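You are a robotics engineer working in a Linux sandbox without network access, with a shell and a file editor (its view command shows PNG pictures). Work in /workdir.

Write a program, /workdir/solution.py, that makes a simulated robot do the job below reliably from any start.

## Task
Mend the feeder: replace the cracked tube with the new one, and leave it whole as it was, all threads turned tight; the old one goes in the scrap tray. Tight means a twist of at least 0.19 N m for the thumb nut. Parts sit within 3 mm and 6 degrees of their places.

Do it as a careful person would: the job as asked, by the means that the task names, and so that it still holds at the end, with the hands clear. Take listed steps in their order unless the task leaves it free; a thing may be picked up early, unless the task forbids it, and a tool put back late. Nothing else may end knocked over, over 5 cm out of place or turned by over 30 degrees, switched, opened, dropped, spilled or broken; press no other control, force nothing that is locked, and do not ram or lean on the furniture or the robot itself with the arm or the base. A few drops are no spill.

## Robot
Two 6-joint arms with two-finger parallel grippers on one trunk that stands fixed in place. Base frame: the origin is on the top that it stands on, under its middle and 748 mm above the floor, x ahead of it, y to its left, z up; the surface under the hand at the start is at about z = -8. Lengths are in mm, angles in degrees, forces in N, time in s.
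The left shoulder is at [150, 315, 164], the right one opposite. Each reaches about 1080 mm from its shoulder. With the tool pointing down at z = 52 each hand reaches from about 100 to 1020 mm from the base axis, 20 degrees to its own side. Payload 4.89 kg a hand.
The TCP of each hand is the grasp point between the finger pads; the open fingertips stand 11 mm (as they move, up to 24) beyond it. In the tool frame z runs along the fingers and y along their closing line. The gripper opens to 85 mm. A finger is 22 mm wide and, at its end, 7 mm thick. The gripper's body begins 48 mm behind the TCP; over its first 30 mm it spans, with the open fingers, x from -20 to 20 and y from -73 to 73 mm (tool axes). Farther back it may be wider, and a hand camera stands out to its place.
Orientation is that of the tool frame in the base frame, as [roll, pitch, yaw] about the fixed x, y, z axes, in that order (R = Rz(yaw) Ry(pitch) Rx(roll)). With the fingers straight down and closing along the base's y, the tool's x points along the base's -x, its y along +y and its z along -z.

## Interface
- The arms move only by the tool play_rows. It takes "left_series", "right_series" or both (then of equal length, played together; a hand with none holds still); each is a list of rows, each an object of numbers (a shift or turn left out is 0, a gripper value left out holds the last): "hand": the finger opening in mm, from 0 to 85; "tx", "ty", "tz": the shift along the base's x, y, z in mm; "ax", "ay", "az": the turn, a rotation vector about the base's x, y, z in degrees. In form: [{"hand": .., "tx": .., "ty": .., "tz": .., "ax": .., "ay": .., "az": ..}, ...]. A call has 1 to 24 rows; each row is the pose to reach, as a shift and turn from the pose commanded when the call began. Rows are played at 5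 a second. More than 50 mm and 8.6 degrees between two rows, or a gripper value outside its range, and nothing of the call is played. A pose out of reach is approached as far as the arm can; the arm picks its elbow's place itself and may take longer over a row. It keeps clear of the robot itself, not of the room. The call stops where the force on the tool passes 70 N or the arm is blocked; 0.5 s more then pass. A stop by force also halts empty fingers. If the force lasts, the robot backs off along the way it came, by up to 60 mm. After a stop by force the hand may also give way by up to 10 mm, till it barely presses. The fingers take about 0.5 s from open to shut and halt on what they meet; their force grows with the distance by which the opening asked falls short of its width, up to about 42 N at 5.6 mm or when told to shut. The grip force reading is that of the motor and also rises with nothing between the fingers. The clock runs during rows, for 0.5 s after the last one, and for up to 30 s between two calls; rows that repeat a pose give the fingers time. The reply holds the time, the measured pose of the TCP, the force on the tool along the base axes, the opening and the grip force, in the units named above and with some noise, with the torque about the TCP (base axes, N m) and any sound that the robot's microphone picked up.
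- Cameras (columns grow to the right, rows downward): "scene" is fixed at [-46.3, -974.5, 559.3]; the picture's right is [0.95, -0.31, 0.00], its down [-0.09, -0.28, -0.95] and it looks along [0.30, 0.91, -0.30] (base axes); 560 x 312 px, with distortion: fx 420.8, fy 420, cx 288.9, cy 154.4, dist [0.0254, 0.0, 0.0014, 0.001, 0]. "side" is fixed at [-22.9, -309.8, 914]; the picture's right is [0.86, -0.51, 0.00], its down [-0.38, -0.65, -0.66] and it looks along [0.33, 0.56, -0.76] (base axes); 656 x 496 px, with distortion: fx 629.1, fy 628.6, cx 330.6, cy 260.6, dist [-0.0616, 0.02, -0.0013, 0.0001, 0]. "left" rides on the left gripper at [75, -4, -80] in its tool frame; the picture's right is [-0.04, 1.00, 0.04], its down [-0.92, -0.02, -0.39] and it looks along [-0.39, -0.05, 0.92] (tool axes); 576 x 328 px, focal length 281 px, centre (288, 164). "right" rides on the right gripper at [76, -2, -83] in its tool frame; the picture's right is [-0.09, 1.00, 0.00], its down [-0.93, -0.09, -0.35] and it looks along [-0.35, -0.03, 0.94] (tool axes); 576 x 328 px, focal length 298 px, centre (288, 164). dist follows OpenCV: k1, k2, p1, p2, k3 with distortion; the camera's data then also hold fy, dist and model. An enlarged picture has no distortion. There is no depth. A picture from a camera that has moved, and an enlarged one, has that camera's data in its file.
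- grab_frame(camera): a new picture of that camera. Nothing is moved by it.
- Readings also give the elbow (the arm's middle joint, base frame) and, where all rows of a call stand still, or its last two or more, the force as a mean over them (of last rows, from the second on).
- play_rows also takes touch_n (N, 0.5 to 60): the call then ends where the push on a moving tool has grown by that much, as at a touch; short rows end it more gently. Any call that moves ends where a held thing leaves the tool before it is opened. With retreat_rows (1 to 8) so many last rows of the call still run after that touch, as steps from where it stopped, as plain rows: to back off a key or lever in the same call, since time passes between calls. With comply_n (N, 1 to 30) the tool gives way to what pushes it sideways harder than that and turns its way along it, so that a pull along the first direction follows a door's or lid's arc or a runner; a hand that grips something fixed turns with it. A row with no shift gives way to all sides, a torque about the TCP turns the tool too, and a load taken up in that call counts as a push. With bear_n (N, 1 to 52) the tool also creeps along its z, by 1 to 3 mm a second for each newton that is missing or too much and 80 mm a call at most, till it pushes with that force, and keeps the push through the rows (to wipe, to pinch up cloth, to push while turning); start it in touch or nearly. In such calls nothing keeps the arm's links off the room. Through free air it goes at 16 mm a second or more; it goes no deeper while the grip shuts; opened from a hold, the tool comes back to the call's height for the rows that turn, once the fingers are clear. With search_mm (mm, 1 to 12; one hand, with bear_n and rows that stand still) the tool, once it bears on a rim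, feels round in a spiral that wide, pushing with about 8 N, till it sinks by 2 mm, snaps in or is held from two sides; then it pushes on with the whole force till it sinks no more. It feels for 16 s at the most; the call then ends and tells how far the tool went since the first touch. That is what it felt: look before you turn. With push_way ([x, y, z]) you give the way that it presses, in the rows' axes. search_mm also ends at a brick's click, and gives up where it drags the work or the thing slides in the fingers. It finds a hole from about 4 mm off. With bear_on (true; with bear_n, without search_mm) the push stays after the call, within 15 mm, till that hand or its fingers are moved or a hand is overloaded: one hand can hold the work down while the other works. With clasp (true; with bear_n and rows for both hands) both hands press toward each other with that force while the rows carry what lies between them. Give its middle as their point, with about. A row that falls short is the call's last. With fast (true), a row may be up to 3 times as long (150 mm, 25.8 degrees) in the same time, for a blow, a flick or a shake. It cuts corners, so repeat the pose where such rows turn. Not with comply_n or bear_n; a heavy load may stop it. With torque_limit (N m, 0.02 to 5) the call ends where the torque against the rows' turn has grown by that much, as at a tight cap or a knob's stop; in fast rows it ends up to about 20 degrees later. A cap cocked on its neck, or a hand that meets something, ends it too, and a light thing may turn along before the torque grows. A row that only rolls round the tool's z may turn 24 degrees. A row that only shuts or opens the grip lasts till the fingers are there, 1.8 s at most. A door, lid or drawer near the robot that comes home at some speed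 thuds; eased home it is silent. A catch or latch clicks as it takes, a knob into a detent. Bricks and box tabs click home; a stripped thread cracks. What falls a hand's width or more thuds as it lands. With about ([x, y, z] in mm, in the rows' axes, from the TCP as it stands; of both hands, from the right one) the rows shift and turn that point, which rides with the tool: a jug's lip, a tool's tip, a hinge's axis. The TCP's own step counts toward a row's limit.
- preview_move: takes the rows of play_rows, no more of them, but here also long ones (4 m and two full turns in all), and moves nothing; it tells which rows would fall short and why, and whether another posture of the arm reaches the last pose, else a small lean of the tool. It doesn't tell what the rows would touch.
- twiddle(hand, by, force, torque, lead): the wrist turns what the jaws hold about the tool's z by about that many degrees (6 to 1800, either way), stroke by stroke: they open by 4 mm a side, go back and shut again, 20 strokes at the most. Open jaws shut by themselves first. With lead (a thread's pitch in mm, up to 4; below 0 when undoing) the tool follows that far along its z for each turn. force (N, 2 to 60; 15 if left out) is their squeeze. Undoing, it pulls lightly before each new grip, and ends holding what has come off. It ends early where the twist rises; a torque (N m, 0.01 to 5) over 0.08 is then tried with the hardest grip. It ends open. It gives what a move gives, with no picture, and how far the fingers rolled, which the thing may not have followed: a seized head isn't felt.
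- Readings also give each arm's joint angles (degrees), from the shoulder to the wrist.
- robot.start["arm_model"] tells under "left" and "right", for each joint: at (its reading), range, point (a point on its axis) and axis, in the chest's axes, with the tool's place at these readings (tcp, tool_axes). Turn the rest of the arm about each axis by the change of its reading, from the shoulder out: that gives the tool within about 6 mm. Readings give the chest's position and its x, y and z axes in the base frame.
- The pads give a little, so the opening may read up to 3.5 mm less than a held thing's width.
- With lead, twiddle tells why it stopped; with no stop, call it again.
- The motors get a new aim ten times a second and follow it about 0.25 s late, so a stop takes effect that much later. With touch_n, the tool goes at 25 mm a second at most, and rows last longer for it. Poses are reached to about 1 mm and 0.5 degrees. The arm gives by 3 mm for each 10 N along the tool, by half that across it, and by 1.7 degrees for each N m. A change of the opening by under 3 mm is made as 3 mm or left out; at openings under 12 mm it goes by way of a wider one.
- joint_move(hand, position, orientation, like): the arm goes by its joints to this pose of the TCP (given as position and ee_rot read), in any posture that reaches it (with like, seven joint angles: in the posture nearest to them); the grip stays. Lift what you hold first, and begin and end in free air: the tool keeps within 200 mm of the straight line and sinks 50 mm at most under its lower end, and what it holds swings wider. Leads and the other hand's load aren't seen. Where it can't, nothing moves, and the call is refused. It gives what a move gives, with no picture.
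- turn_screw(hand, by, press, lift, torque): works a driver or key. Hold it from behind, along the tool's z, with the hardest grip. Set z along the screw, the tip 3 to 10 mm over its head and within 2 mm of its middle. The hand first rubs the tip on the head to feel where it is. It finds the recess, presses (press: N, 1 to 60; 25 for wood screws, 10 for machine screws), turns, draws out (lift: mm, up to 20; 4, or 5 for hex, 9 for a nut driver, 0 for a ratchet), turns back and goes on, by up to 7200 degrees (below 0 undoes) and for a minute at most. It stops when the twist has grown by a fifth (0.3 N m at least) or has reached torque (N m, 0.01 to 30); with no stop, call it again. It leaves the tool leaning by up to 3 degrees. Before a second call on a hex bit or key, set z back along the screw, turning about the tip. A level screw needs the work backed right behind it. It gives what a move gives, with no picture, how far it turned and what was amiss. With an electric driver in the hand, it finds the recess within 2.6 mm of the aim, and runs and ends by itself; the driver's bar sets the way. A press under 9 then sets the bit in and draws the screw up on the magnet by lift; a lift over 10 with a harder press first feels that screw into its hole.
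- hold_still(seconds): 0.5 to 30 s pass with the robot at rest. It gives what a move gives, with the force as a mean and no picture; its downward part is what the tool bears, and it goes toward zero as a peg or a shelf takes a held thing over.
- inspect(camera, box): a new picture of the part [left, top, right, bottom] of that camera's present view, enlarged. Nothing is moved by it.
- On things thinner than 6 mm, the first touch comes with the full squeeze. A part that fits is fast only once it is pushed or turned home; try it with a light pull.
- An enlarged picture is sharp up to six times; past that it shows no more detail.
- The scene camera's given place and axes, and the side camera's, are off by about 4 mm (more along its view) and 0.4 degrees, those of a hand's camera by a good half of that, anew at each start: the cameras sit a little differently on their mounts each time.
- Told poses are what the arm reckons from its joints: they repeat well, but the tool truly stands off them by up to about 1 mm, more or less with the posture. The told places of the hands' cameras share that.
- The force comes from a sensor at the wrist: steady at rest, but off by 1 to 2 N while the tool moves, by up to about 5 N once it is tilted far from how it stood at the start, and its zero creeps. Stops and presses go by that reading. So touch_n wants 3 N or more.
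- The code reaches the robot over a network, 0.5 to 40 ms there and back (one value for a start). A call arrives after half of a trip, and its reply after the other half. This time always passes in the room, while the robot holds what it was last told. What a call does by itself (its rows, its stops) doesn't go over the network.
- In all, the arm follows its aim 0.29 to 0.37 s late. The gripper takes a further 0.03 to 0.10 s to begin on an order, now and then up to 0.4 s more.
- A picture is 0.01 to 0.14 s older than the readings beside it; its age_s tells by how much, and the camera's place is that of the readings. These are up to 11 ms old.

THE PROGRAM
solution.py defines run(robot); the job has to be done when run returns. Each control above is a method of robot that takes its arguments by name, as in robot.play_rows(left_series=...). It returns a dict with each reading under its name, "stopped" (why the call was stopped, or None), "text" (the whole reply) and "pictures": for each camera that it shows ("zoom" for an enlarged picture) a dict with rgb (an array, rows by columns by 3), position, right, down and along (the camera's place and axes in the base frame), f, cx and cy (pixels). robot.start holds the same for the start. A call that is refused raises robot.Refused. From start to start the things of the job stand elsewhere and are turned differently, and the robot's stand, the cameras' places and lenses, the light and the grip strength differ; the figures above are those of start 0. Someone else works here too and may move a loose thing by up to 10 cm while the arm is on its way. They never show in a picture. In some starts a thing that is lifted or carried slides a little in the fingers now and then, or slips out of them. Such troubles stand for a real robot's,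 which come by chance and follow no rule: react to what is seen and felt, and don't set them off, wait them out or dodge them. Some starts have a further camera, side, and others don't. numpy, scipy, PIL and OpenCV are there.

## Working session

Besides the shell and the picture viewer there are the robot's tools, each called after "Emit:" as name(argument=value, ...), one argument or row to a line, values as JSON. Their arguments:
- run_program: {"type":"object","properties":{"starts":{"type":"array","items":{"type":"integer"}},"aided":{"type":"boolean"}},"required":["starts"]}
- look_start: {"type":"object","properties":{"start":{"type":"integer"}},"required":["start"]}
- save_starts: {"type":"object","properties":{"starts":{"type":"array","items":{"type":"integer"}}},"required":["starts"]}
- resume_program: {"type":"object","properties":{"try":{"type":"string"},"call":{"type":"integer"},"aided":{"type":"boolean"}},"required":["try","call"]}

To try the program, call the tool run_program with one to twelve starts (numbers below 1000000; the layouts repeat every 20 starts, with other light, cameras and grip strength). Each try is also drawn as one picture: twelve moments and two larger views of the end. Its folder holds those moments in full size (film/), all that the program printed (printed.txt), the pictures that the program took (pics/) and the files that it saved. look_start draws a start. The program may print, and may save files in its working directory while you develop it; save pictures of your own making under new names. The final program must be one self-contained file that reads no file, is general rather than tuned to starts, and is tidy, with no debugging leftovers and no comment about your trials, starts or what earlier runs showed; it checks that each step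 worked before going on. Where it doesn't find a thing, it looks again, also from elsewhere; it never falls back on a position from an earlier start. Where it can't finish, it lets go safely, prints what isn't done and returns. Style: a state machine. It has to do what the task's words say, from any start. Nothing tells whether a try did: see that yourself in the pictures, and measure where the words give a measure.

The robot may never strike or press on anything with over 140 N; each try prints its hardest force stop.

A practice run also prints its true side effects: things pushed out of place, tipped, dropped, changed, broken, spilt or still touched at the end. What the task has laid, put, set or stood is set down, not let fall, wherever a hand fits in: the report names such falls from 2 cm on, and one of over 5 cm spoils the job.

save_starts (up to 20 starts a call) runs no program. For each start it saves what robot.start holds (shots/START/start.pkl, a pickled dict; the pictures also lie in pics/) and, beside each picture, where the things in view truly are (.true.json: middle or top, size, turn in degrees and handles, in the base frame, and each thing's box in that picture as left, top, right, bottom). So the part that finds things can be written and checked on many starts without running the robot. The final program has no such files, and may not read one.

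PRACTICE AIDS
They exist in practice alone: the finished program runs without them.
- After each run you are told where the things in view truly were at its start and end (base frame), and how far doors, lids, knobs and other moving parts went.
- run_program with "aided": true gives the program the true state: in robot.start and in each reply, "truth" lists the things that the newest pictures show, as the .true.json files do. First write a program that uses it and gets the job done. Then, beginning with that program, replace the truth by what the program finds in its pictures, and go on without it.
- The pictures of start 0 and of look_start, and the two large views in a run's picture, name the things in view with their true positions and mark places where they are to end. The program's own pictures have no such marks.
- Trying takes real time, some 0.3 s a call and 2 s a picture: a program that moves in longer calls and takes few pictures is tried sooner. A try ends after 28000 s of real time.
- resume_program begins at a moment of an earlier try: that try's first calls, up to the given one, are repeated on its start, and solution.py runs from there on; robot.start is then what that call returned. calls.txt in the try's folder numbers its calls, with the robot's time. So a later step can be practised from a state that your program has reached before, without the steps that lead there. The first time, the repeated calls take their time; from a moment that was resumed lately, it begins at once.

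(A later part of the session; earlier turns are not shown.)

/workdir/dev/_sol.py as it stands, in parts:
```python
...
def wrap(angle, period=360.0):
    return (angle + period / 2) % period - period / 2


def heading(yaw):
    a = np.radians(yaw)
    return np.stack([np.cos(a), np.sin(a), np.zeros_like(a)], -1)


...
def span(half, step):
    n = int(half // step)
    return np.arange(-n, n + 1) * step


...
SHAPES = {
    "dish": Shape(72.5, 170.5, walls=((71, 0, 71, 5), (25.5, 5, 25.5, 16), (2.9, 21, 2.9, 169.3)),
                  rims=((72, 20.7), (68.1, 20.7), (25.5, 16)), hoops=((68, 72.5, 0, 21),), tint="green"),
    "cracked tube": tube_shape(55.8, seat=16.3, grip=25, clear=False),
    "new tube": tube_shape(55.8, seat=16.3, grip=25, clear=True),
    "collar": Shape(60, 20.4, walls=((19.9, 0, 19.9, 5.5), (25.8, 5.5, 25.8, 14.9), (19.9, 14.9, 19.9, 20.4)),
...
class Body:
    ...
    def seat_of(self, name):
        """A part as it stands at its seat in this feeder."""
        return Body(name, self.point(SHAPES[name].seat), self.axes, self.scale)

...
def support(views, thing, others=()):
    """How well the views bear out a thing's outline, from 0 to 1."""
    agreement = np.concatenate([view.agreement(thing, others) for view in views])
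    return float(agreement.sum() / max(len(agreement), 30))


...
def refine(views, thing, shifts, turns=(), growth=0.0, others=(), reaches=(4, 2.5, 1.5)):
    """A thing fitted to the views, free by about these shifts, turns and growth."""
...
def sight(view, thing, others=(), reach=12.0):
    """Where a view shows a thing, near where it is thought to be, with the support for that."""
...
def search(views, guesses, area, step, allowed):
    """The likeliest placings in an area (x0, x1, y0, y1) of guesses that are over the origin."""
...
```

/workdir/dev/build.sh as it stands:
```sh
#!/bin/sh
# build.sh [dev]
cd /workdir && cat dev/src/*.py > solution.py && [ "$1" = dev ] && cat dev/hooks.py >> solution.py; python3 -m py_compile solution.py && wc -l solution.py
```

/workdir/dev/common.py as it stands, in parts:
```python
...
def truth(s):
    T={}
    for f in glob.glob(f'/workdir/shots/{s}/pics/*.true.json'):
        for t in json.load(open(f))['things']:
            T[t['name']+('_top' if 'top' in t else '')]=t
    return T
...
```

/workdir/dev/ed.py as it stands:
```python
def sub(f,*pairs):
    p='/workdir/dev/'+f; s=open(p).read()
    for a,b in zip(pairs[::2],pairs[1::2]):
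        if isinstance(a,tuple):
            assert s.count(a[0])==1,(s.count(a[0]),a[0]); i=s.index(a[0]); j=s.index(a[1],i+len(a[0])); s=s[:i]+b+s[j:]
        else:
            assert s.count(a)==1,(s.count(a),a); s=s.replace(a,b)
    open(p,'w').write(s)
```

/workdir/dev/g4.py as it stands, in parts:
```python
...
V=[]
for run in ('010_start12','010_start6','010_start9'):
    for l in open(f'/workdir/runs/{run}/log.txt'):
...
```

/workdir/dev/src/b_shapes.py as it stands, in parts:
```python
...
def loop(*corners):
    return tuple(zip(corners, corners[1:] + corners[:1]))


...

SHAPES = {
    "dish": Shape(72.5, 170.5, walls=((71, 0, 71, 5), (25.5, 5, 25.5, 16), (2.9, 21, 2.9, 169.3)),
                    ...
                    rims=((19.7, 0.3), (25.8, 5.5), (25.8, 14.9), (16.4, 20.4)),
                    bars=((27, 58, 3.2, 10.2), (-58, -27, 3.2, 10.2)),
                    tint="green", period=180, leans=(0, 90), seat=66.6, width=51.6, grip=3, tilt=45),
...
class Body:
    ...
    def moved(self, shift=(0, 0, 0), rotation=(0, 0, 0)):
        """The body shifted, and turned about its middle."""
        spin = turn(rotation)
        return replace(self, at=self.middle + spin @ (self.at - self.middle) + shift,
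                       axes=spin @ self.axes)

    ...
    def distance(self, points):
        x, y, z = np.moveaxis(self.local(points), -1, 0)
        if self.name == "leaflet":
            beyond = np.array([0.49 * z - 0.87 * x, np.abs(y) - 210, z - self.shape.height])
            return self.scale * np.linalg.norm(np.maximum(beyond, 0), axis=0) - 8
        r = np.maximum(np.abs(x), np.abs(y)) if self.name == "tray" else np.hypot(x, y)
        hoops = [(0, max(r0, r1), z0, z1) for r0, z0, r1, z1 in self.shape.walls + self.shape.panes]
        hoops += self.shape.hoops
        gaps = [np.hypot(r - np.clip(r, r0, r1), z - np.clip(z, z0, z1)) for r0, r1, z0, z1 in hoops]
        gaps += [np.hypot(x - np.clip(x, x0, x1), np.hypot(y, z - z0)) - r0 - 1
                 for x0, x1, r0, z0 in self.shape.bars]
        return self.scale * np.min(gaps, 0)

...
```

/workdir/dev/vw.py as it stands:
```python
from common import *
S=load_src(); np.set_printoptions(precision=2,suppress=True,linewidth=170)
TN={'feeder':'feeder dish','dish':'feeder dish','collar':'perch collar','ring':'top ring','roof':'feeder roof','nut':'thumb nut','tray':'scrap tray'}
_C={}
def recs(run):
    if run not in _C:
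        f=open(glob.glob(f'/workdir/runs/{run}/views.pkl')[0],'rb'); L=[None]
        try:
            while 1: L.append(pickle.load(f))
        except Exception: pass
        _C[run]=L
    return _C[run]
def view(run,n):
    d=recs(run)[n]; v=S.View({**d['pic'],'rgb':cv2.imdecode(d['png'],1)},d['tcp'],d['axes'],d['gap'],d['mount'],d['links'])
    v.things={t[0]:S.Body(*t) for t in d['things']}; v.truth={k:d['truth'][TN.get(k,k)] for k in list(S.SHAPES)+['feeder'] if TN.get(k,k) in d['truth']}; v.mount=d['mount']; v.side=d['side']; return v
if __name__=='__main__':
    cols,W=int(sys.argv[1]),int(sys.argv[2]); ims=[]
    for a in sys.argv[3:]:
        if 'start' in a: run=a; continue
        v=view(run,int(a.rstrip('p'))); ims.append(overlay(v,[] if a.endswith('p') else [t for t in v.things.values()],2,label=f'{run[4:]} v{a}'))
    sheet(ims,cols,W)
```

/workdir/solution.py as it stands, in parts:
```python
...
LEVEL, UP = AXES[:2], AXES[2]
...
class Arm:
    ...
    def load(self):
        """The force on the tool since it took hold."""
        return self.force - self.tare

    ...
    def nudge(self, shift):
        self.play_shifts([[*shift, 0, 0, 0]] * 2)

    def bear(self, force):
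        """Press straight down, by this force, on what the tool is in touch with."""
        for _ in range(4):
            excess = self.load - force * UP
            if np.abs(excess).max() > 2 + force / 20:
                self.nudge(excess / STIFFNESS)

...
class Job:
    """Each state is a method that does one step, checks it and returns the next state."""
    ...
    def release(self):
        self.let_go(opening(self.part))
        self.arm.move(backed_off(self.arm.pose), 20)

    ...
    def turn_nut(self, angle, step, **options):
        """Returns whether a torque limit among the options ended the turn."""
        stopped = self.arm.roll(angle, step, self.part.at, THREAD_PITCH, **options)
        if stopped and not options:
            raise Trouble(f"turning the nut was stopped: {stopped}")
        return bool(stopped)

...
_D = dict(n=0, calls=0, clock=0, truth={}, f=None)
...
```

View /workdir/dev/t.png

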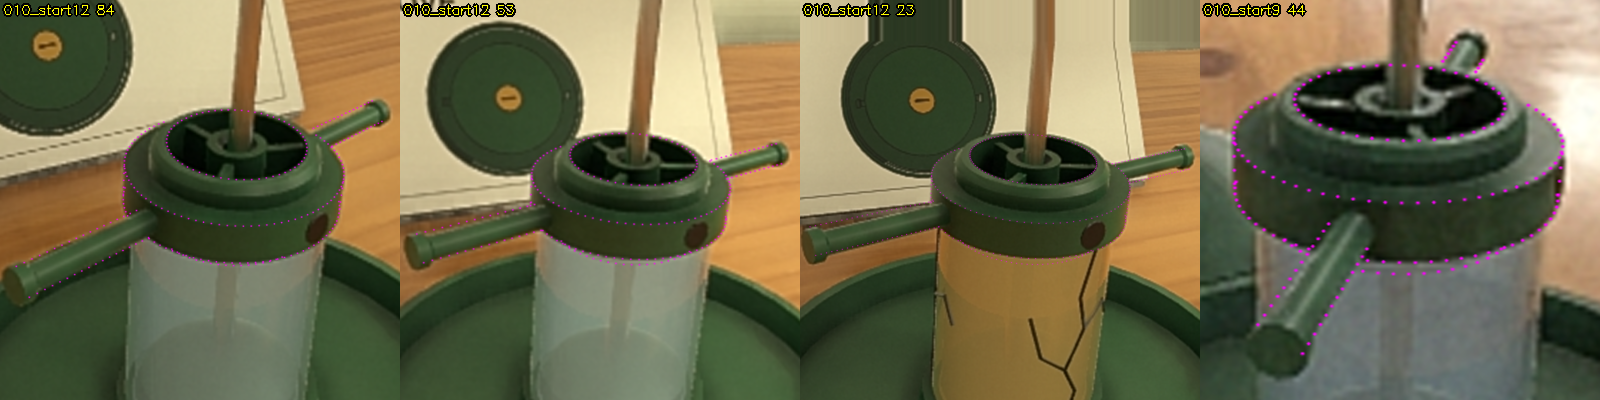

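```bash
cd /workdir/dev && cat > g1.py <<'E'
from vw import *
from dataclasses import replace
b=S.SHAPES['collar']
V=[view(r,n) for r,ns in (('010_start12',(23,49,53,54,84)),('010_start6',(23,56,62,63)),('010_start9',(23,39,44,45))) for n in ns]
for r,z,x1 in ((3.2,10.2,58),(3,10.2,55),(2.8,10.2,55),(2.6,10.2,55),(2.8,10.6,55),(2.8,9.8,55)):
    S.SHAPES['collar']=replace(b,bars=((27,x1,r,z),(-x1,-27,r,z))); E=[];Q=[]
    for v in V:
        t=v.things.get('collar') or v.things['feeder'].seat_of('collar'); s,p=S.sight(v,t); E.append(S.wrap(p.yaw-v.truth['collar']['yaw'],180)); Q.append(s)
    print(r,z,round(np.mean(Q),3),np.round(E,1))
E
python3 g1.py; grep -h "collar" ../runs/010_start9/log.txt | grep TRUE | sed 's/  */ /g; s/mid.*TRUE//' | head -9
```

```text
3.2 10.2 0.822 [-1.4 -2.2 -1.6  0.9  0.2 -1.3 -1.4 -1.8 -0.9 -0.2  0.1  0.2  0.8]
3 10.2 0.839 [-1.   0.7 -0.8  0.4  0.1 -0.8  0.7  0.7 -0.5 -0.4 -0.3  0.8  0.6]
2.8 10.2 0.842 [-2.5  0.3 -0.4  0.   0.2 -0.7  0.3  0.1 -0.2 -0.2 -0.3  0.8  0.5]
2.6 10.2 0.842 [ 0.6 -0.6 -0.1 -0.3 -0.4 -0.4 -0.2 -0.2  0.   0.2  0.2  1.1  0.8]
2.8 10.6 0.84 [-1.6 -0.5 -1.   0.6  0.8 -0.5 -0.4 -0.4 -0.4 -0.  -0.1  1.   0.8]
2.8 9.8 0.843 [-0.5 -0.5 -0.6 -0.4 -0.2 -0.9  1.1 -0.2  0.  -0.4 -0.6  0.5  0.2]
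 sight v23 0.87 collar  [272.0, -60.0, 70.0] yaw -102.0 tilt 0
 gauge v24 collar  [435.0, -299.0, 74.0] yaw -104.0 tilt 0
 sight v39 0.85 collar  [435.0, -297.0, 3.0] yaw -105.0 tilt 0
 gauge v41 collar  [271.0, -57.0, 192.0] yaw -104.0 tilt 0
 gauge v42 collar  [271.0, -58.0, 172.0] yaw -104.0 tilt 2
 gauge v43 collar  [272.0, -59.0, 70.0] yaw -105.0 tilt 0
 seated True collar off [ 0.4 -1.6 -0.1] lean 0.3 rod [271.7 -58.2 -7.1] TRUE [272.0, -59.0, 70.0] yaw -106.0 tilt 0
 seated True collar off [ 0.7 -1.4 0.2] lean 0.7 rod [271.2 -58.8 -7.1] TRUE [272.0, -59.0, 70.0] yaw -106.0 tilt 0
```

```bash
cd /workdir/dev && python3 - <<'E'
from ed import sub
sub('src/b_shapes.py',
"SHAPES = {",'''def knob(x, radius, z):
    return loop(*((x, radius * y, z + radius * up) for y, up, _ in heading(np.arange(0, 360, 36.0))))


SHAPES = {''',
"bars=((27, 58, 3.2, 10.2), (-58, -27, 3.2, 10.2)),","bars=((27, 58, 2.7, 10.1), (-58, -27, 2.7, 10.1)),\n                    lines=knob(59.5, 3.7, 10.1) + knob(-59.5, 3.7, 10.1),",
"- r0 - 1\n","- r0 - 1.5\n")
E
cat > g1.py <<'E'
from vw import *
from dataclasses import replace
b=S.SHAPES['collar']
V=[view(r,n) for r,ns in (('010_start12',(23,49,53,54,84)),('010_start6',(23,56,62,63)),('010_start9',(23,39,44,45))) for n in ns]
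G=[view(r,n) for r,ns in (('010_start12',(24,51,52)),('010_start6',(24,58)),('010_start9',(24,41,42))) for n in ns]
for x,r in ((59.5,3.7),(58.5,3.7),(59,3.7),(60,3.7),(59.3,3.4),(59.3,4)):
    S.SHAPES['collar']=replace(b,lines=S.knob(x,r,10.1)+S.knob(-x,r,10.1)); E=[];Q=[];F=[];R=[]
    for v in V:
        t=v.things.get('collar') or v.things['feeder'].seat_of('collar'); s,p=S.sight(v,t); E.append(S.wrap(p.yaw-v.truth['collar']['yaw'],180)); Q.append(s)
    for v in G:
        t=v.things['collar']; t=S.refine([v],t,[v.tool[:,1],S.UP],reaches=(6,4,2.5,1.5))
        t=max((t.moved(rotation=a*S.UP) for a in S.span(15,.5)),key=lambda q:S.support([v],q)); F.append(S.wrap(t.yaw-v.truth['collar']['yaw'],180)); R.append(S.support([v],t))
    print(x,r,round(np.mean(Q),3),np.round(E,1),round(np.mean(R),3),np.round(F,1))
E
python3 g1.py
```

```text
59.5 3.7 0.818 [-3.4 -0.  -0.3 -0.2  0.2 -0.6 -0.   0.1  0.   0.1 -0.2  0.8  0.6] 0.826 [-1.6  1.4  0.4  6.7 -0.8  1.6  1.   2. ]
58.5 3.7 0.818 [-3.7 -1.1 -0.4 -0.2 -0.  -0.7  0.2  0.1  0.   0.1 -0.2  0.9  0.6] 0.826 [-2.1 -2.1 -0.1  6.7  3.2  2.1  2.   1.5]
59 3.7 0.822 [-2.9 -0.9 -0.5 -0.2 -0.1 -0.7  0.4  0.1  0.   0.  -0.3  0.8  0.6] 0.828 [-0.6  0.4 -0.6  6.7  1.7  1.1  2.   1.5]
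60 3.7 0.82 [ 0.4  0.  -0.3 -0.1  0.2 -0.7 -0.2 -0.2  0.   0.1  0.1  0.9  0.8] 0.822 [ 1.4  0.9 -0.1  6.7 -0.8  1.6  1.   2. ]
59.3 3.4 0.82 [-2.9 -0.6 -0.4 -0.2  0.1 -0.8  0.3  0.1 -0.1 -0.  -0.3  0.9  0.5] 0.828 [-0.6 -2.6 -0.1 10.7 -0.8  2.1  2.   2. ]
59.3 4 0.825 [ 0.3  0.  -0.3 -0.1  0.1 -0.7  0.   0.  -0.   0.2 -0.1  0.8  0.7] 0.825 [-2.6  1.4  0.4  6.7 -0.8  2.1  1.   1.5]
```

```bash
cd /workdir/dev && sed -i 's/knob(59.5, 3.7, 10.1) + knob(-59.5, 3.7, 10.1)/knob(59.3, 4, 10.1) + knob(-59.3, 4, 10.1)/' src/b_shapes.py && ./build.sh dev && (timeout 500 python3 mock.py 0 0 1 2 3 4 5 6 7 2>&1 | tail -12); nproc
```

```text
1628 solution.py
0 sim 335 cpu 7 l cal5 l l l l l l l l l l l l
1 sim 337 cpu 7 l cal5 l l l l l l l l l l l l
2 sim 337 cpu 7 l cal5 l l l l l l l l l l l l
3 sim 308 cpu 6 r cal5 r r r r r r r r r r r r
4 sim 372 cpu 7 l cal5 l l l l l l-cra r cal5 r r r r r r r
5 sim 319 cpu 6 r cal5 r r r r r r r r r r r r
6 sim 378 cpu 6 l cal5 l l l l l l-cra r cal5 r r r r r-rin l l l
7 sim 344 cpu 7 r cal4 r r r r r r r r r r r r
2
```

Emit:
run_program(
  starts=[40,41,42,43,44,45,46,47,48,49],
  aided=true,
)

```text
start 40: the program ran to its end; ended at 832 s after 523 calls; force stops 1, the hardest at 70 N; side effects: feeder roof is still touched; feeder nut is still touched; picture: runs/011_start40/film.png
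truly, at the start (base frame, mm): feeder dish middle [209.0, 158.0, 77.0], turned -110.0 degrees; new tube middle [308.0, -21.0, 20.0], turned 160.0 degrees; perch collar middle [209.0, 158.0, 69.0], turned -110.0 degrees; short tube middle [209.0, 158.0, 93.0], turned -110.0 degrees; feeder roof middle [209.0, 158.0, 132.0], turned -110.0 degrees; thumb nut middle [209.0, 158.0, 166.0], turned -110.0 degrees; cracked tube middle [209.0, 158.0, 36.0], turned -110.0 degrees; scrap tray top [228.0, 362.0, -4.0], turned -82.0 degrees; bird seed carton middle [477.0, 613.0, 80.0], turned -46.0 degrees; leaflet middle [489.0, 49.0, 122.0], turned -77.0 degrees; scrap tray middle [228.0, 362.0, 6.0], turned -82.0 degrees
truly, at the end (base frame, mm): feeder dish middle [248.0, 150.0, 77.0], turned -96.0 degrees; new tube middle [248.0, 150.0, 36.0], turned -117.0 degrees; perch collar middle [248.0, 151.0, 69.0], turned -99.0 degrees; short tube middle [247.0, 151.0, 93.0], turned -70.0 degrees; top ring middle [248.0, 150.0, 114.0], turned -69.0 degrees; feeder roof middle [288.0, 0.0, 11.0], turned -108.0 degrees; thumb nut middle [285.0, 0.0, 47.0], turned 76.0 degrees; cracked tube middle [227.0, 364.0, 24.0], turned -109.0 degrees; scrap tray top [228.0, 362.0, -4.0], turned -82.0 degrees; leaflet middle [489.0, 49.0, 122.0], turned -77.0 degrees; scrap tray middle [228.0, 362.0, 6.0], turned -82.0 degrees
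tighten: the nut does not get tight
pick: the nut is not where it was
pick: the nut is not where it was
put_aside: the left arm was held up: stopped in row 3 (left hand): the force on the tool passed its limit at 70 N (the readings are from after the stop); the commanded pose is now the measured one
recover: the nut did not come down on a bare place
recover: the nut did not come down on a bare place
recover: the nut did not come down on a bare place
recover: the nut did not come down on a bare place
recover: the nut did not come down on a bare place
recover: the nut did not come down on a bare place
give_up: the nut did not come down on a bare place
Not done: the nut is not mounted; the nut has not been tightened
end 832.1 523 84

start 41: the program ran to its end; ended at 696 s after 477 calls; force stops 0; side effects: none; picture: runs/011_start41/film.png
truly, at the start (base frame, mm): feeder dish middle [215.0, 56.0, 77.0], turned -78.0 degrees; new tube middle [372.0, 28.0, 20.0], turned 136.0 degrees; perch collar middle [215.0, 56.0, 69.0], turned -78.0 degrees; short tube middle [215.0, 56.0, 93.0], turned -78.0 degrees; feeder roof middle [215.0, 56.0, 132.0], turned -78.0 degrees; thumb nut middle [215.0, 56.0, 166.0], turned -78.0 degrees; cracked tube middle [215.0, 56.0, 36.0], turned -78.0 degrees; scrap tray top [336.0, 388.0, -5.0], turned -113.0 degrees; bird seed carton middle [621.0, 558.0, 87.0], turned -30.0 degrees; leaflet middle [554.0, 138.0, 121.0], turned -94.0 degrees; scrap tray middle [336.0, 388.0, 5.0], turned -113.0 degrees
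truly, at the end (base frame, mm): feeder dish middle [214.0, 56.0, 77.0], turned -78.0 degrees; new tube middle [110.0, 125.0, 20.0], turned 58.0 degrees; perch collar middle [113.0, -225.0, 2.0], turned -125.0 degrees; short tube middle [160.0, 174.0, 11.0], turned -76.0 degrees; top ring middle [311.0, 150.0, -2.0], turned -76.0 degrees; feeder roof middle [185.0, -101.0, 11.0], turned -76.0 degrees; thumb nut middle [285.0, -50.0, 6.0], turned -68.0 degrees; cracked tube middle [337.0, 389.0, 23.0], turned -47.0 degrees; scrap tray top [336.0, 388.0, -5.0], turned -113.0 degrees
mount: the feeder is not where it was
mount: the feeder is not where it was
mount: the feeder is not where it was
mount: the feeder is not where it was
mount: the feeder is not where it was
mount: the feeder is not where it was
mount: the feeder is not where it was
mount: the feeder is not where it was
pick: the new tube is not where it was
mount: the feeder is not where it was
Not done: the new tube is not mounted; the collar is not mounted; the short tube is not mounted; the ring is not mounted; the roof is not mounted; the nut is not mounted; the nut has not been tightened
end 696.2 477 146

start 42: the program ran to its end; ended at 676 s after 408 calls; force stops 0; side effects: none; picture: runs/011_start42/film.png
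truly, at the start (base frame, mm): feeder dish middle [188.0, 71.0, 83.0], turned -66.0 degrees; new tube middle [95.0, -111.0, 26.0], turned -108.0 degrees; perch collar middle [188.0, 71.0, 75.0], turned -66.0 degrees; short tube middle [188.0, 71.0, 99.0], turned -66.0 degrees; feeder roof middle [188.0, 71.0, 138.0], turned -66.0 degrees; thumb nut middle [188.0, 71.0, 172.0], turned -66.0 degrees; cracked tube middle [188.0, 71.0, 42.0], turned -66.0 degrees; leaflet middle [498.0, -67.0, 130.0], turned -85.0 degrees; bird seed carton middle [509.0, 544.0, 58.0], turned -33.0 degrees
truly, at the end (base frame, mm): feeder dish middle [187.0, 71.0, 83.0], turned -66.0 degrees; new tube middle [187.0, 71.0, 42.0], turned -114.0 degrees; perch collar middle [187.0, 71.0, 75.0], turned -67.0 degrees; short tube middle [187.0, 71.0, 99.0], turned -67.0 degrees; feeder roof middle [186.0, 71.0, 138.0], turned -67.0 degrees; thumb nut middle [187.0, 71.0, 172.0], turned -7.0 degrees; cracked tube middle [233.0, 311.0, 30.0], turned -66.0 degrees; scrap tray top [231.0, 313.0, 2.0], turned -85.0 degrees
end 675.4 408 67

start 43: the program ran to its end; ended at 642 s after 416 calls; force stops 0; side effects: none; picture: runs/011_start43/film.png
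truly, at the start (base frame, mm): feeder dish middle [349.0, -131.0, 87.0], turned -58.0 degrees; new tube middle [390.0, -275.0, 28.0], turned 86.0 degrees; perch collar middle [349.0, -131.0, 79.0], turned -58.0 degrees; short tube middle [349.0, -131.0, 103.0], turned -58.0 degrees; feeder roof middle [349.0, -131.0, 143.0], turned -58.0 degrees; thumb nut middle [349.0, -131.0, 178.0], turned -58.0 degrees; cracked tube middle [349.0, -131.0, 45.0], turned -58.0 degrees; scrap tray top [347.0, 152.0, 4.0], turned -83.0 degrees; leaflet middle [600.0, -175.0, 139.0], turned -100.0 degrees; scrap tray middle [347.0, 152.0, 13.0], turned -83.0 degrees; bird seed carton middle [637.0, 333.0, 93.0], turned -109.0 degrees
truly, at the end (base frame, mm): feeder dish middle [349.0, -135.0, 87.0], turned -54.0 degrees; new tube middle [350.0, -135.0, 46.0], turned 91.0 degrees; perch collar middle [349.0, -135.0, 79.0], turned -53.0 degrees; short tube middle [349.0, -135.0, 103.0], turned -55.0 degrees; feeder roof middle [349.0, -134.0, 143.0], turned -57.0 degrees; thumb nut middle [349.0, -135.0, 177.0], turned -22.0 degrees; cracked tube middle [347.0, 152.0, 32.0], turned -56.0 degrees; scrap tray top [347.0, 152.0, 4.0], turned -83.0 degrees
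tighten: the nut does not get tight
end 641.8 416 71

start 44: the program ran to its end; ended at 742 s after 464 calls; force stops 0; side effects: none; picture: runs/011_start44/film.png
truly, at the start (base frame, mm): feeder dish middle [233.0, 80.0, 92.0], turned -97.0 degrees; new tube middle [269.0, -98.0, 29.0], turned -154.0 degrees; perch collar middle [233.0, 80.0, 83.0], turned -97.0 degrees; short tube middle [233.0, 80.0, 109.0], turned -97.0 degrees; feeder roof middle [233.0, 80.0, 152.0], turned -97.0 degrees; thumb nut middle [233.0, 80.0, 189.0], turned -97.0 degrees; cracked tube middle [233.0, 80.0, 48.0], turned -97.0 degrees; scrap tray top [362.0, 292.0, 3.0], turned -90.0 degrees; leaflet middle [522.0, -90.0, 131.0], turned -94.0 degrees; bird seed carton middle [697.0, 491.0, 86.0], turned -85.0 degrees
truly, at the end (base frame, mm): feeder dish middle [233.0, 80.0, 92.0], turned -97.0 degrees; new tube middle [233.0, 79.0, 48.0], turned -162.0 degrees; perch collar middle [233.0, 79.0, 83.0], turned -98.0 degrees; short tube middle [232.0, 79.0, 110.0], turned -111.0 degrees; feeder roof middle [233.0, 79.0, 152.0], turned -112.0 degrees; thumb nut middle [233.0, 80.0, 190.0], turned -174.0 degrees; cracked tube middle [362.0, 295.0, 33.0], turned -67.0 degrees; scrap tray top [362.0, 292.0, 3.0], turned -90.0 degrees
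pick: the fingers did not close on the nut
tighten: the nut does not get tight
pick: the nut is not where it was
pick: the nut is not where it was
pick: the nut is not where it was
pick: the nut is not where it was
pick: the nut is not where it was
pick: the nut is not where it was
pick: the nut is not where it was
pick: the nut is not where it was
Not done: the nut is not mounted; the nut has not been tightened
end 741.5 464 114

start 45: the program ran to its end; ended at 611 s after 380 calls; force stops 0; side effects: none; picture: runs/011_start45/film.png
truly, at the start (base frame, mm): feeder dish middle [303.0, -107.0, 86.0], turned -17.0 degrees; new tube middle [273.0, -274.0, 22.0], turned -50.0 degrees; perch collar middle [303.0, -107.0, 76.0], turned -17.0 degrees; short tube middle [303.0, -107.0, 103.0], turned -17.0 degrees; feeder roof middle [303.0, -107.0, 146.0], turned -17.0 degrees; thumb nut middle [303.0, -107.0, 183.0], turned -17.0 degrees; cracked tube middle [303.0, -107.0, 40.0], turned -17.0 degrees; scrap tray top [247.0, 201.0, -5.0], turned -65.0 degrees; leaflet middle [567.0, 29.0, 131.0], turned -80.0 degrees
truly, at the end (base frame, mm): feeder dish middle [302.0, -109.0, 86.0], turned -18.0 degrees; new tube middle [302.0, -109.0, 40.0], turned -68.0 degrees; perch collar middle [302.0, -110.0, 76.0], turned -18.0 degrees; short tube middle [303.0, -110.0, 103.0], turned -19.0 degrees; feeder roof middle [302.0, -109.0, 146.0], turned -18.0 degrees; thumb nut middle [302.0, -109.0, 183.0], turned -31.0 degrees; cracked tube middle [252.0, 201.0, 26.0], turned -18.0 degrees; scrap tray top [247.0, 201.0, -5.0], turned -65.0 degrees
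end 610.6 380 69

start 46: the program ran to its end; ended at 799 s after 518 calls; force stops 0; side effects: none; picture: runs/011_start46/film.png
truly, at the start (base frame, mm): feeder dish middle [305.0, 54.0, 96.0], turned -92.0 degrees; new tube middle [291.0, -103.0, 30.0], turned -154.0 degrees; perch collar middle [305.0, 54.0, 87.0], turned -92.0 degrees; short tube middle [305.0, 54.0, 114.0], turned -92.0 degrees; feeder roof middle [305.0, 54.0, 159.0], turned -92.0 degrees; thumb nut middle [305.0, 54.0, 198.0], turned -92.0 degrees; cracked tube middle [305.0, 54.0, 49.0], turned -92.0 degrees; scrap tray top [351.0, 295.0, 2.0], turned -104.0 degrees; leaflet middle [571.0, 53.0, 125.0], turned -80.0 degrees; bird seed carton middle [603.0, 427.0, 61.0], turned 73.0 degrees; scrap tray middle [351.0, 295.0, 12.0], turned -104.0 degrees
truly, at the end (base frame, mm): feeder dish middle [305.0, 54.0, 96.0], turned -92.0 degrees; new tube middle [305.0, 53.0, 49.0], turned -68.0 degrees; perch collar middle [305.0, 54.0, 87.0], turned 87.0 degrees; short tube middle [305.0, 54.0, 114.0], turned -93.0 degrees; feeder roof middle [305.0, 53.0, 159.0], turned -92.0 degrees; thumb nut middle [305.0, 54.0, 197.0], turned 73.0 degrees; cracked tube middle [353.0, 296.0, 34.0], turned -93.0 degrees; scrap tray top [351.0, 295.0, 2.0], turned -104.0 degrees
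mount: the new tube does not go down to its seat
pick: the fingers did not close on the collar
end 798.7 518 115

start 47: the program ran to its end; ended at 634 s after 390 calls; force stops 0; side effects: none; picture: runs/011_start47/film.png
truly, at the start (base frame, mm): feeder dish middle [232.0, -166.0, 81.0], turned -90.0 degrees; new tube middle [18.0, -237.0, 22.0], turned 74.0 degrees; perch collar middle [232.0, -166.0, 72.0], turned -90.0 degrees; short tube middle [232.0, -166.0, 97.0], turned -90.0 degrees; feeder roof middle [232.0, -166.0, 136.0], turned -90.0 degrees; thumb nut middle [232.0, -166.0, 170.0], turned -90.0 degrees; cracked tube middle [232.0, -166.0, 39.0], turned -90.0 degrees; scrap tray top [307.0, 130.0, -2.0], turned -112.0 degrees; leaflet middle [470.0, -133.0, 136.0], turned -110.0 degrees; bird seed carton middle [605.0, 234.0, 78.0], turned -48.0 degrees
truly, at the end (base frame, mm): feeder dish middle [232.0, -166.0, 81.0], turned -90.0 degrees; new tube middle [232.0, -166.0, 39.0], turned 73.0 degrees; perch collar middle [233.0, -167.0, 72.0], turned -91.0 degrees; short tube middle [232.0, -166.0, 97.0], turned -91.0 degrees; feeder roof middle [233.0, -166.0, 136.0], turned -90.0 degrees; thumb nut middle [232.0, -166.0, 170.0], turned -118.0 degrees; cracked tube middle [306.0, 131.0, 26.0], turned -90.0 degrees; scrap tray top [307.0, 130.0, -2.0], turned -112.0 degrees
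pick: the new tube is not where it was
end 633.8 390 78

start 48: the program ran to its end; ended at 889 s after 544 calls; force stops 0; side effects: none; picture: runs/011_start48/film.png
truly, at the start (base frame, mm): feeder dish middle [253.0, 155.0, 87.0], turned -124.0 degrees; new tube middle [208.0, -33.0, 25.0], turned 84.0 degrees; perch collar middle [253.0, 155.0, 78.0], turned -124.0 degrees; short tube middle [253.0, 155.0, 104.0], turned -124.0 degrees; feeder roof middle [253.0, 155.0, 145.0], turned -124.0 degrees; thumb nut middle [253.0, 155.0, 181.0], turned -124.0 degrees; cracked tube middle [253.0, 155.0, 43.0], turned -124.0 degrees; scrap tray top [346.0, 361.0, 0.0], turned -102.0 degrees; leaflet middle [520.0, -46.0, 121.0], turned -108.0 degrees; scrap tray middle [346.0, 361.0, 9.0], turned -102.0 degrees; bird seed carton middle [713.0, 507.0, 88.0], turned -146.0 degrees
truly, at the end (base frame, mm): feeder dish middle [252.0, 155.0, 87.0], turned -124.0 degrees; new tube middle [253.0, 155.0, 43.0], turned 138.0 degrees; perch collar middle [253.0, 155.0, 78.0], turned -127.0 degrees; short tube middle [253.0, 154.0, 104.0], turned -110.0 degrees; feeder roof middle [253.0, 155.0, 145.0], turned -137.0 degrees; thumb nut middle [252.0, 155.0, 181.0], turned -124.0 degrees; cracked tube middle [345.0, 356.0, 29.0], turned -124.0 degrees; scrap tray top [347.0, 361.0, 0.0], turned -102.0 degrees
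tighten: the nut does not get tight
end 888.7 544 77

start 49: the program ran to its end; ended at 690 s after 419 calls; force stops 0; side effects: none; picture: runs/011_start49/film.png
truly, at the start (base frame, mm): feeder dish middle [272.0, -60.0, 78.0], turned -102.0 degrees; new tube middle [192.0, -200.0, 21.0], turned 110.0 degrees; perch collar middle [272.0, -60.0, 70.0], turned -102.0 degrees; short tube middle [272.0, -60.0, 94.0], turned -102.0 degrees; feeder roof middle [272.0, -60.0, 133.0], turned -102.0 degrees; thumb nut middle [272.0, -60.0, 166.0], turned -102.0 degrees; cracked tube middle [272.0, -60.0, 38.0], turned -102.0 degrees; scrap tray top [351.0, 146.0, -3.0], turned -81.0 degrees; leaflet middle [616.0, -84.0, 134.0], turned -80.0 degrees; scrap tray middle [351.0, 146.0, 8.0], turned -81.0 degrees; bird seed carton middle [548.0, 357.0, 24.0], turned -56.0 degrees
truly, at the end (base frame, mm): feeder dish middle [272.0, -61.0, 78.0], turned -103.0 degrees; new tube middle [271.0, -61.0, 38.0], turned 96.0 degrees; perch collar middle [272.0, -61.0, 70.0], turned 77.0 degrees; short tube middle [271.0, -60.0, 94.0], turned -98.0 degrees; feeder roof middle [272.0, -60.0, 133.0], turned -102.0 degrees; thumb nut middle [272.0, -61.0, 166.0], turned -99.0 degrees; cracked tube middle [351.0, 148.0, 25.0], turned -132.0 degrees; scrap tray top [351.0, 146.0, -3.0], turned -81.0 degrees
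put_aside: the part slipped out of the fingers
end 689.8 419 80
```

```bash
cd /workdir; cat > dev/tw.py <<'E'
import re,sys
for run in sys.argv[1:]:
    st=None; out=''; prev=''
    for l in open(f'/workdir/runs/{run}/log.txt'):
        if l.startswith('STATE'):
            if st=='tighten': print(run[-3:],out)
            st=l.split()[1]; out=l.split()[3]+' '+prev+' |'
        m=re.search(r' (\w+)<\S+ n\d+ \[(.*?)\] g(\S+) F\[(.*?)\] M(\S+)',l)
        if m:
            p=[float(x) for x in m[2].split()]; F=[round(float(x)) for x in m[4].split()]
            prev=f" {p[3]:.0f}:{m[5].replace('0.','.')}" if m[1]=='roll' else f" {m[1][0]}{F}{m[5].replace('0.','.')}".replace(', ',',')
            out+=prev
E
python3 dev/tw.py 011_start4{0,2,3,4,5,6,7,8,9}
```

```text
t40 #343  126:-.05 | n[-6,6,34]-.05 n[-3,1,30]-.04 n[0,1,32]-.03 124:.07 121:.09 118:.09 115:.07 112:.07 n[-2,2,41]-.01 109:-.02 106:.09 103:.09 100:.07 97:.09 94:.1
t42 #382  -146:-.08 | n[-5,6,29].06 n[-3,2,32].07 -149:.11 -152:.12 -155:.15 -158:.16 -161:.14 -164:.15 -167:.16 n[-1,3,42].12 -170:.15 -173:.13 -176:.09 -178:.35
t43 #360  -54:-.06 | n[-7,-3,29]-.05 n[-4,-2,31]-.04 n[0,0,30]-.06 -56:.1 -59:.1 -62:.13 -65:.14 -68:.15 -71:.16 -74:.17 -76:.21 -77:.2 -79:.22 -80:.24 -82:.21 n[2,2,39].03 -84:.23 -86:.08 -89:.1 -92:.12 -95:.13
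t43 #402  183:-.16 | n[-6,-3,30]-.07 n[-3,-3,32]-.08 182:.45
t44 #352  65:-.04 | n[-5,5,29]-.01 n[-3,4,32]-.02 n[-1,-1,31]-.01 63:.15 60:.15 57:.12 54:.13 51:.1 n[-2,3,40]-.03 48:.1 44:-.01 42:.18 40:.14 38:.14 34:.12 31:.14
t45 #354  46:-.09 | n[-6,-5,29]-.06 n[-2,-3,30].03 43:.09 40:.03 37:.12 34:.14 31:.17 30:.23 28:.24 27:.13 n[-4,0,40].16 24:.27 22:.32 21:.34
t46 #496  -20:-.1 | n[-6,5,31]-.02 n[-2,-2,29].0 -22:.17 -23:.19 -25:.2 -26:.21 -28:.24 -29:.25 -31:.27 -32:.29 -34:.33
t47 #357  4:-.18 | n[-7,-4,31]-.09 n[-3,-2,32]-.05 2:.1 -1:.12 -4:.12 -7:.12 -10:.12 -13:.1 n[-3,-4,42]-.04 -16:.15 -19:.15 -22:.17 -23:.17 -25:.21 -26:.2 -28:.19 -29:.23 -31:.25 -32:.24 -34:.24 -35:.24
t48 #338  77:-.01 | n[-5,4,30]-.01 n[-4,1,32]-.01 n[-1,3,32].0 75:.09 72:.09 69:-.02 66:.1 63:.11 60:.14 57:.12 54:.14 51:.13 48:.13 n[-3,2,40].07 45:.12 42:.12 39:.12 36:.15 33:.15 30:.13
t48 #515  17:-.05 | n[-6,5,31]-.03 n[-4,2,32]-.02 n[0,0,32]-.02 14:.09 12:.11 8:.07 5:.12 2:.12 -0:.22 -2:.2 -3:.23 -5:.24 -6:.26 -8:.29 -9:.28 -11:.3 -12:.31 -14:.28
t49 #388  -94:-.1 | s[0,-1,0]-.01 205:-.02 r[0,-1,0]-.02 s[0,0,0]-.02 n[-6,-6,31].04 n[-2,-3,33]-.01 202:.11 200:.13 196:.12 194:.19 192:.2 190:.22 189:.23 188:.22 186:.26 185:.22 n[-4,0,41].22 182:.35
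```

```bash
cd /workdir && cat > dev/tw2.py <<'E'
import re,sys
for run in sys.argv[1:]:
    st=None; out=''
    for l in open(f'/workdir/runs/{run}/log.txt'):
        if l.startswith('STATE'):
            if st in('screw','unscrew'): print(run[-3:],out)
            st=l.split()[1]; out=st[0]+l.split()[-2]
        m=re.search(r' roll<turn_nut n\d+ \[(.*?)\] g(\S+) F\[(.*?)\] M(\S+) (\S?)',l)
        if m:
            p=[float(x) for x in m[1].split()]; F=[round(float(x)) for x in m[3].split()]
            out+=f" {p[2]:.1f}/{F[2]}N/{m[4].replace('0.','.')}{'!' if m[5] else ''}"
E
python3 dev/tw2.py 011_start4{0,2,3,4,7,8}; dev/lg 011_start40 358 392 170 | grep -v " r#"
```

```text
t40 u#30 175.6/14N/-.13 176.5/0N/-.01 176.8/0N/-.01 178.0/0N/-.02 179.2/1N/-.02 179.8/1N/-.02 181.2/0N/-.02 181.9/4N/-.03 182.6/0N/.0
t40 s#289 184.0/4N/.04 183.1/6N/.04 182.7/6N/.03 181.4/6N/.04 180.5/18N/.03 176.1/14N/.05 175.3/1N/-.05!
t40 u#400 167.8/19N/-.11 170.7/9N/-.04 171.2/4N/-.03 170.0/2N/-.04 171.4/4N/-.03 172.7/4N/.0 172.7/0N/.01
t42 u#30 185.4/21N/-.02 186.1/0N/.0 186.4/0N/.0 187.8/0N/-.01 188.0/0N/-.01 189.5/0N/-.02 190.0/0N/-.03 190.6/0N/-.01 191.0/0N/.0
t42 s#300 190.2/4N/.03 188.8/3N/.02 188.6/5N/.03 188.3/3N/.03 187.2/20N/.03 186.4/20N/.02 185.1/19N/.03 184.3/18N/.04 183.3/20N/.02 182.9/21N/.03 181.9/20N/.04 181.3/3N/-.08!
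t43 u#29 189.3/21N/-.01 190.1/0N/-.01 191.1/0N/.0 191.9/0N/-.02 193.6/1N/-.01 193.4/1N/-.03 195.1/1N/-.01 194.4/0N/-.03 196.6/0N/.0
t43 s#285 198.5/3N/.01 196.3/5N/.02 194.7/2N/.01 194.4/3N/.01 193.2/3N/.02 193.1/5N/.03 191.3/22N/.03 190.7/20N/.04 190.2/21N/.01 189.9/2N/-.06!
t43 s#399 189.9/2N/-.16!
t44 u#30 198.6/18N/-.01 199.2/0N/.0 200.2/0N/.03 201.3/0N/-.01 201.6/1N/.01 203.5/1N/.01 204.4/1N/.0
t44 s#308 204.4/3N/.04 202.0/4N/.02 203.3/6N/.04 201.6/18N/.03 199.6/19N/.03 195.9/2N/-.04!
t47 u#28 183.5/21N/-.02 184.3/0N/-.02 185.7/0N/-.02 186.1/1N/-.03 186.6/0N/-.02 188.3/0N/-.02 188.5/0N/.0
t47 s#295 186.7/4N/.01 186.5/6N/.01 186.2/20N/.01 185.4/21N/.0 183.8/20N/.0 182.9/18N/.0 181.6/21N/.0 180.3/18N/.0 179.7/21N/.04 179.4/1N/-.18!
t48 u#29 193.4/23N/-.01 194.2/0N/-.03 194.9/1N/-.01 195.4/0N/-.01 197.2/1N/-.02 198.0/0N/-.02 198.0/0N/.01
t48 s#273 197.0/3N/.03 195.7/4N/.03 195.1/21N/.03 193.8/18N/.05 192.0/21N/.05 191.5/22N/.04 191.3/20N/.04 190.2/20N/.05 189.5/1N/-.01!
t48 u#377 188.9/21N/-.04 190.6/1N/.01 191.4/1N/-.01 192.3/1N/-.01 193.3/1N/.0 194.1/0N/-.01 195.0/0N/.01
t48 s#450 196.8/7N/.04 196.1/7N/.03 195.3/21N/.03 194.5/19N/.04 193.2/21N/.04 192.4/21N/.03 191.5/21N/.03 190.6/22N/.02 189.8/2N/-.05!
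 !! tighten Trouble('the nut does not get tight')
STATE recover nut #358 t592
STATE review nut #366 t602
 sight v63 0.80 feeder mid [208.1 158.2 77.] yaw 70 moved [-0.3 0.2 0.] TRUE [208, 158, 77] yaw -110.0
 sight v64 0.85 tray mid [228.9 361.1 4.5] yaw 7 moved [1.4 -2.9 0.] 
 sight v65 0.96 cracked tube mid [227.9 363.9 23.1] yaw 70 moved [-0.1 -0. 0.] TRUE [227, 364, 24] yaw -109.0
 sight v66 0.95 nut mid [206.1 156.6 155.1] lean 0.6 yaw -36 moved [-2.5 -1.7 0.] TRUE [208, 158, 168] yaw 61.0
STATE choose nut #372 t607
 seated False nut off [0.2 0.4 -11.2] lean 0.6 rod [208.4 157.9 -9.] TRUE [208, 158, 168] yaw 61.0
 plan left nut (([208.7, 158.2, 167.9, 0. , 0.]), ([285., 50., -9.]), 0)
STATE pick nut #373 t610
 sight v67 0.62 nut mid [203.5 159.7 155.1] lean 0.6 yaw -36 moved [-5.2 1.4 0.] TRUE [208, 158, 168] yaw 61.0
 !! pick Trouble('the nut is not where it was')
STATE recover nut #376 t617
STATE review nut #376 t617
 sight v68 0.81 feeder mid [208.2 158.3 77.] yaw 70 moved [-0.2 0.4 0.] TRUE [208, 158, 77] yaw -110.0
 sight v69 0.85 tray mid [229. 361.1 4.5] yaw 8 moved [1.4 -2.9 0.] 
 sight v70 0.96 cracked tube mid [227.9 363.9 23.1] yaw 70 moved [-0. 0. 0.] TRUE [227, 364, 24] yaw -109.0
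 sight v71 0.95 nut mid [206.2 156.6 155.1] lean 0.6 yaw -36 moved [-2.5 -1.7 0.] TRUE [208, 158, 168] yaw 61.0
STATE choose nut #383 t626
 seated False nut off [0.2 0.4 -11.2] lean 0.6 rod [208.4 157.9 -9.] TRUE [208, 158, 168] yaw 61.0
 plan left nut (([208.7, 158.2, 167.9, 0. , 0.]), ([285., 50., -9.]), 0)
STATE pick nut #384 t629
 sight v72 0.62 nut mid [203.5 160. 155.1] lean 0.6 yaw -36 moved [-5.1 1.7 0.] TRUE [208, 158, 168] yaw 61.0
 !! pick Trouble('the nut is not where it was')
STATE recover nut #387 t636
STATE review nut #387 t636
 sight v73 0.81 feeder mid [208.2 158.2 77.] yaw 70 moved [-0.2 0.3 0.] TRUE [208, 158, 77] yaw -110.0
 sight v74 0.86 tray mid [228.9 361. 4.5] yaw 7 moved [1.4 -3.1 0.] 
 sight v75 0.96 cracked tube mid [228. 363.8 23.1] yaw 70 moved [0.1 -0.1 0.] TRUE [227, 364, 24] yaw -109.0
 sight v76 0.92 nut mid [207. 156.8 155.1] lean 0.6 yaw -36 moved [-1.6 -1.5 0.] TRUE [208, 158, 168] yaw 61.0
```

```bash
cd /workdir/dev && ./build.sh dev && cat >> ../solution.py <<'E'
def _exp(j):
    a=j.arm
    def tr():
        j.robot.grab_frame(camera=a.side); t=_D['truth']; return f"<{t['feeder dish']['yaw']:.0f},{t['thumb nut']['yaw']:.0f},z{a.tcp[2]:.1f}>"
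    o=f"F{_D['rep'][a.side+'_finger_force']:.0f} "+tr()
    for press in (0,10):
        a.bear(press); o+=f" p{press}:"
        for i in range(5): j.turn_nut(-2,4); o+=f" {100*a.twist:.0f}"
        o+=tr()
    o+=" undo"
    for i in range(16): j.turn_nut(4,5); o+=f" {-100*a.twist:.0f}"
    o+=tr(); a.bear(0)
    for i in range(3): a.nudge(3*UP); o+=f" w{a.load[2]:.0f}"
    a.nudge(-9*UP)
    print(o); j.release()
Job.unscrew=_exp
E
```

```text
1628 solution.py
```

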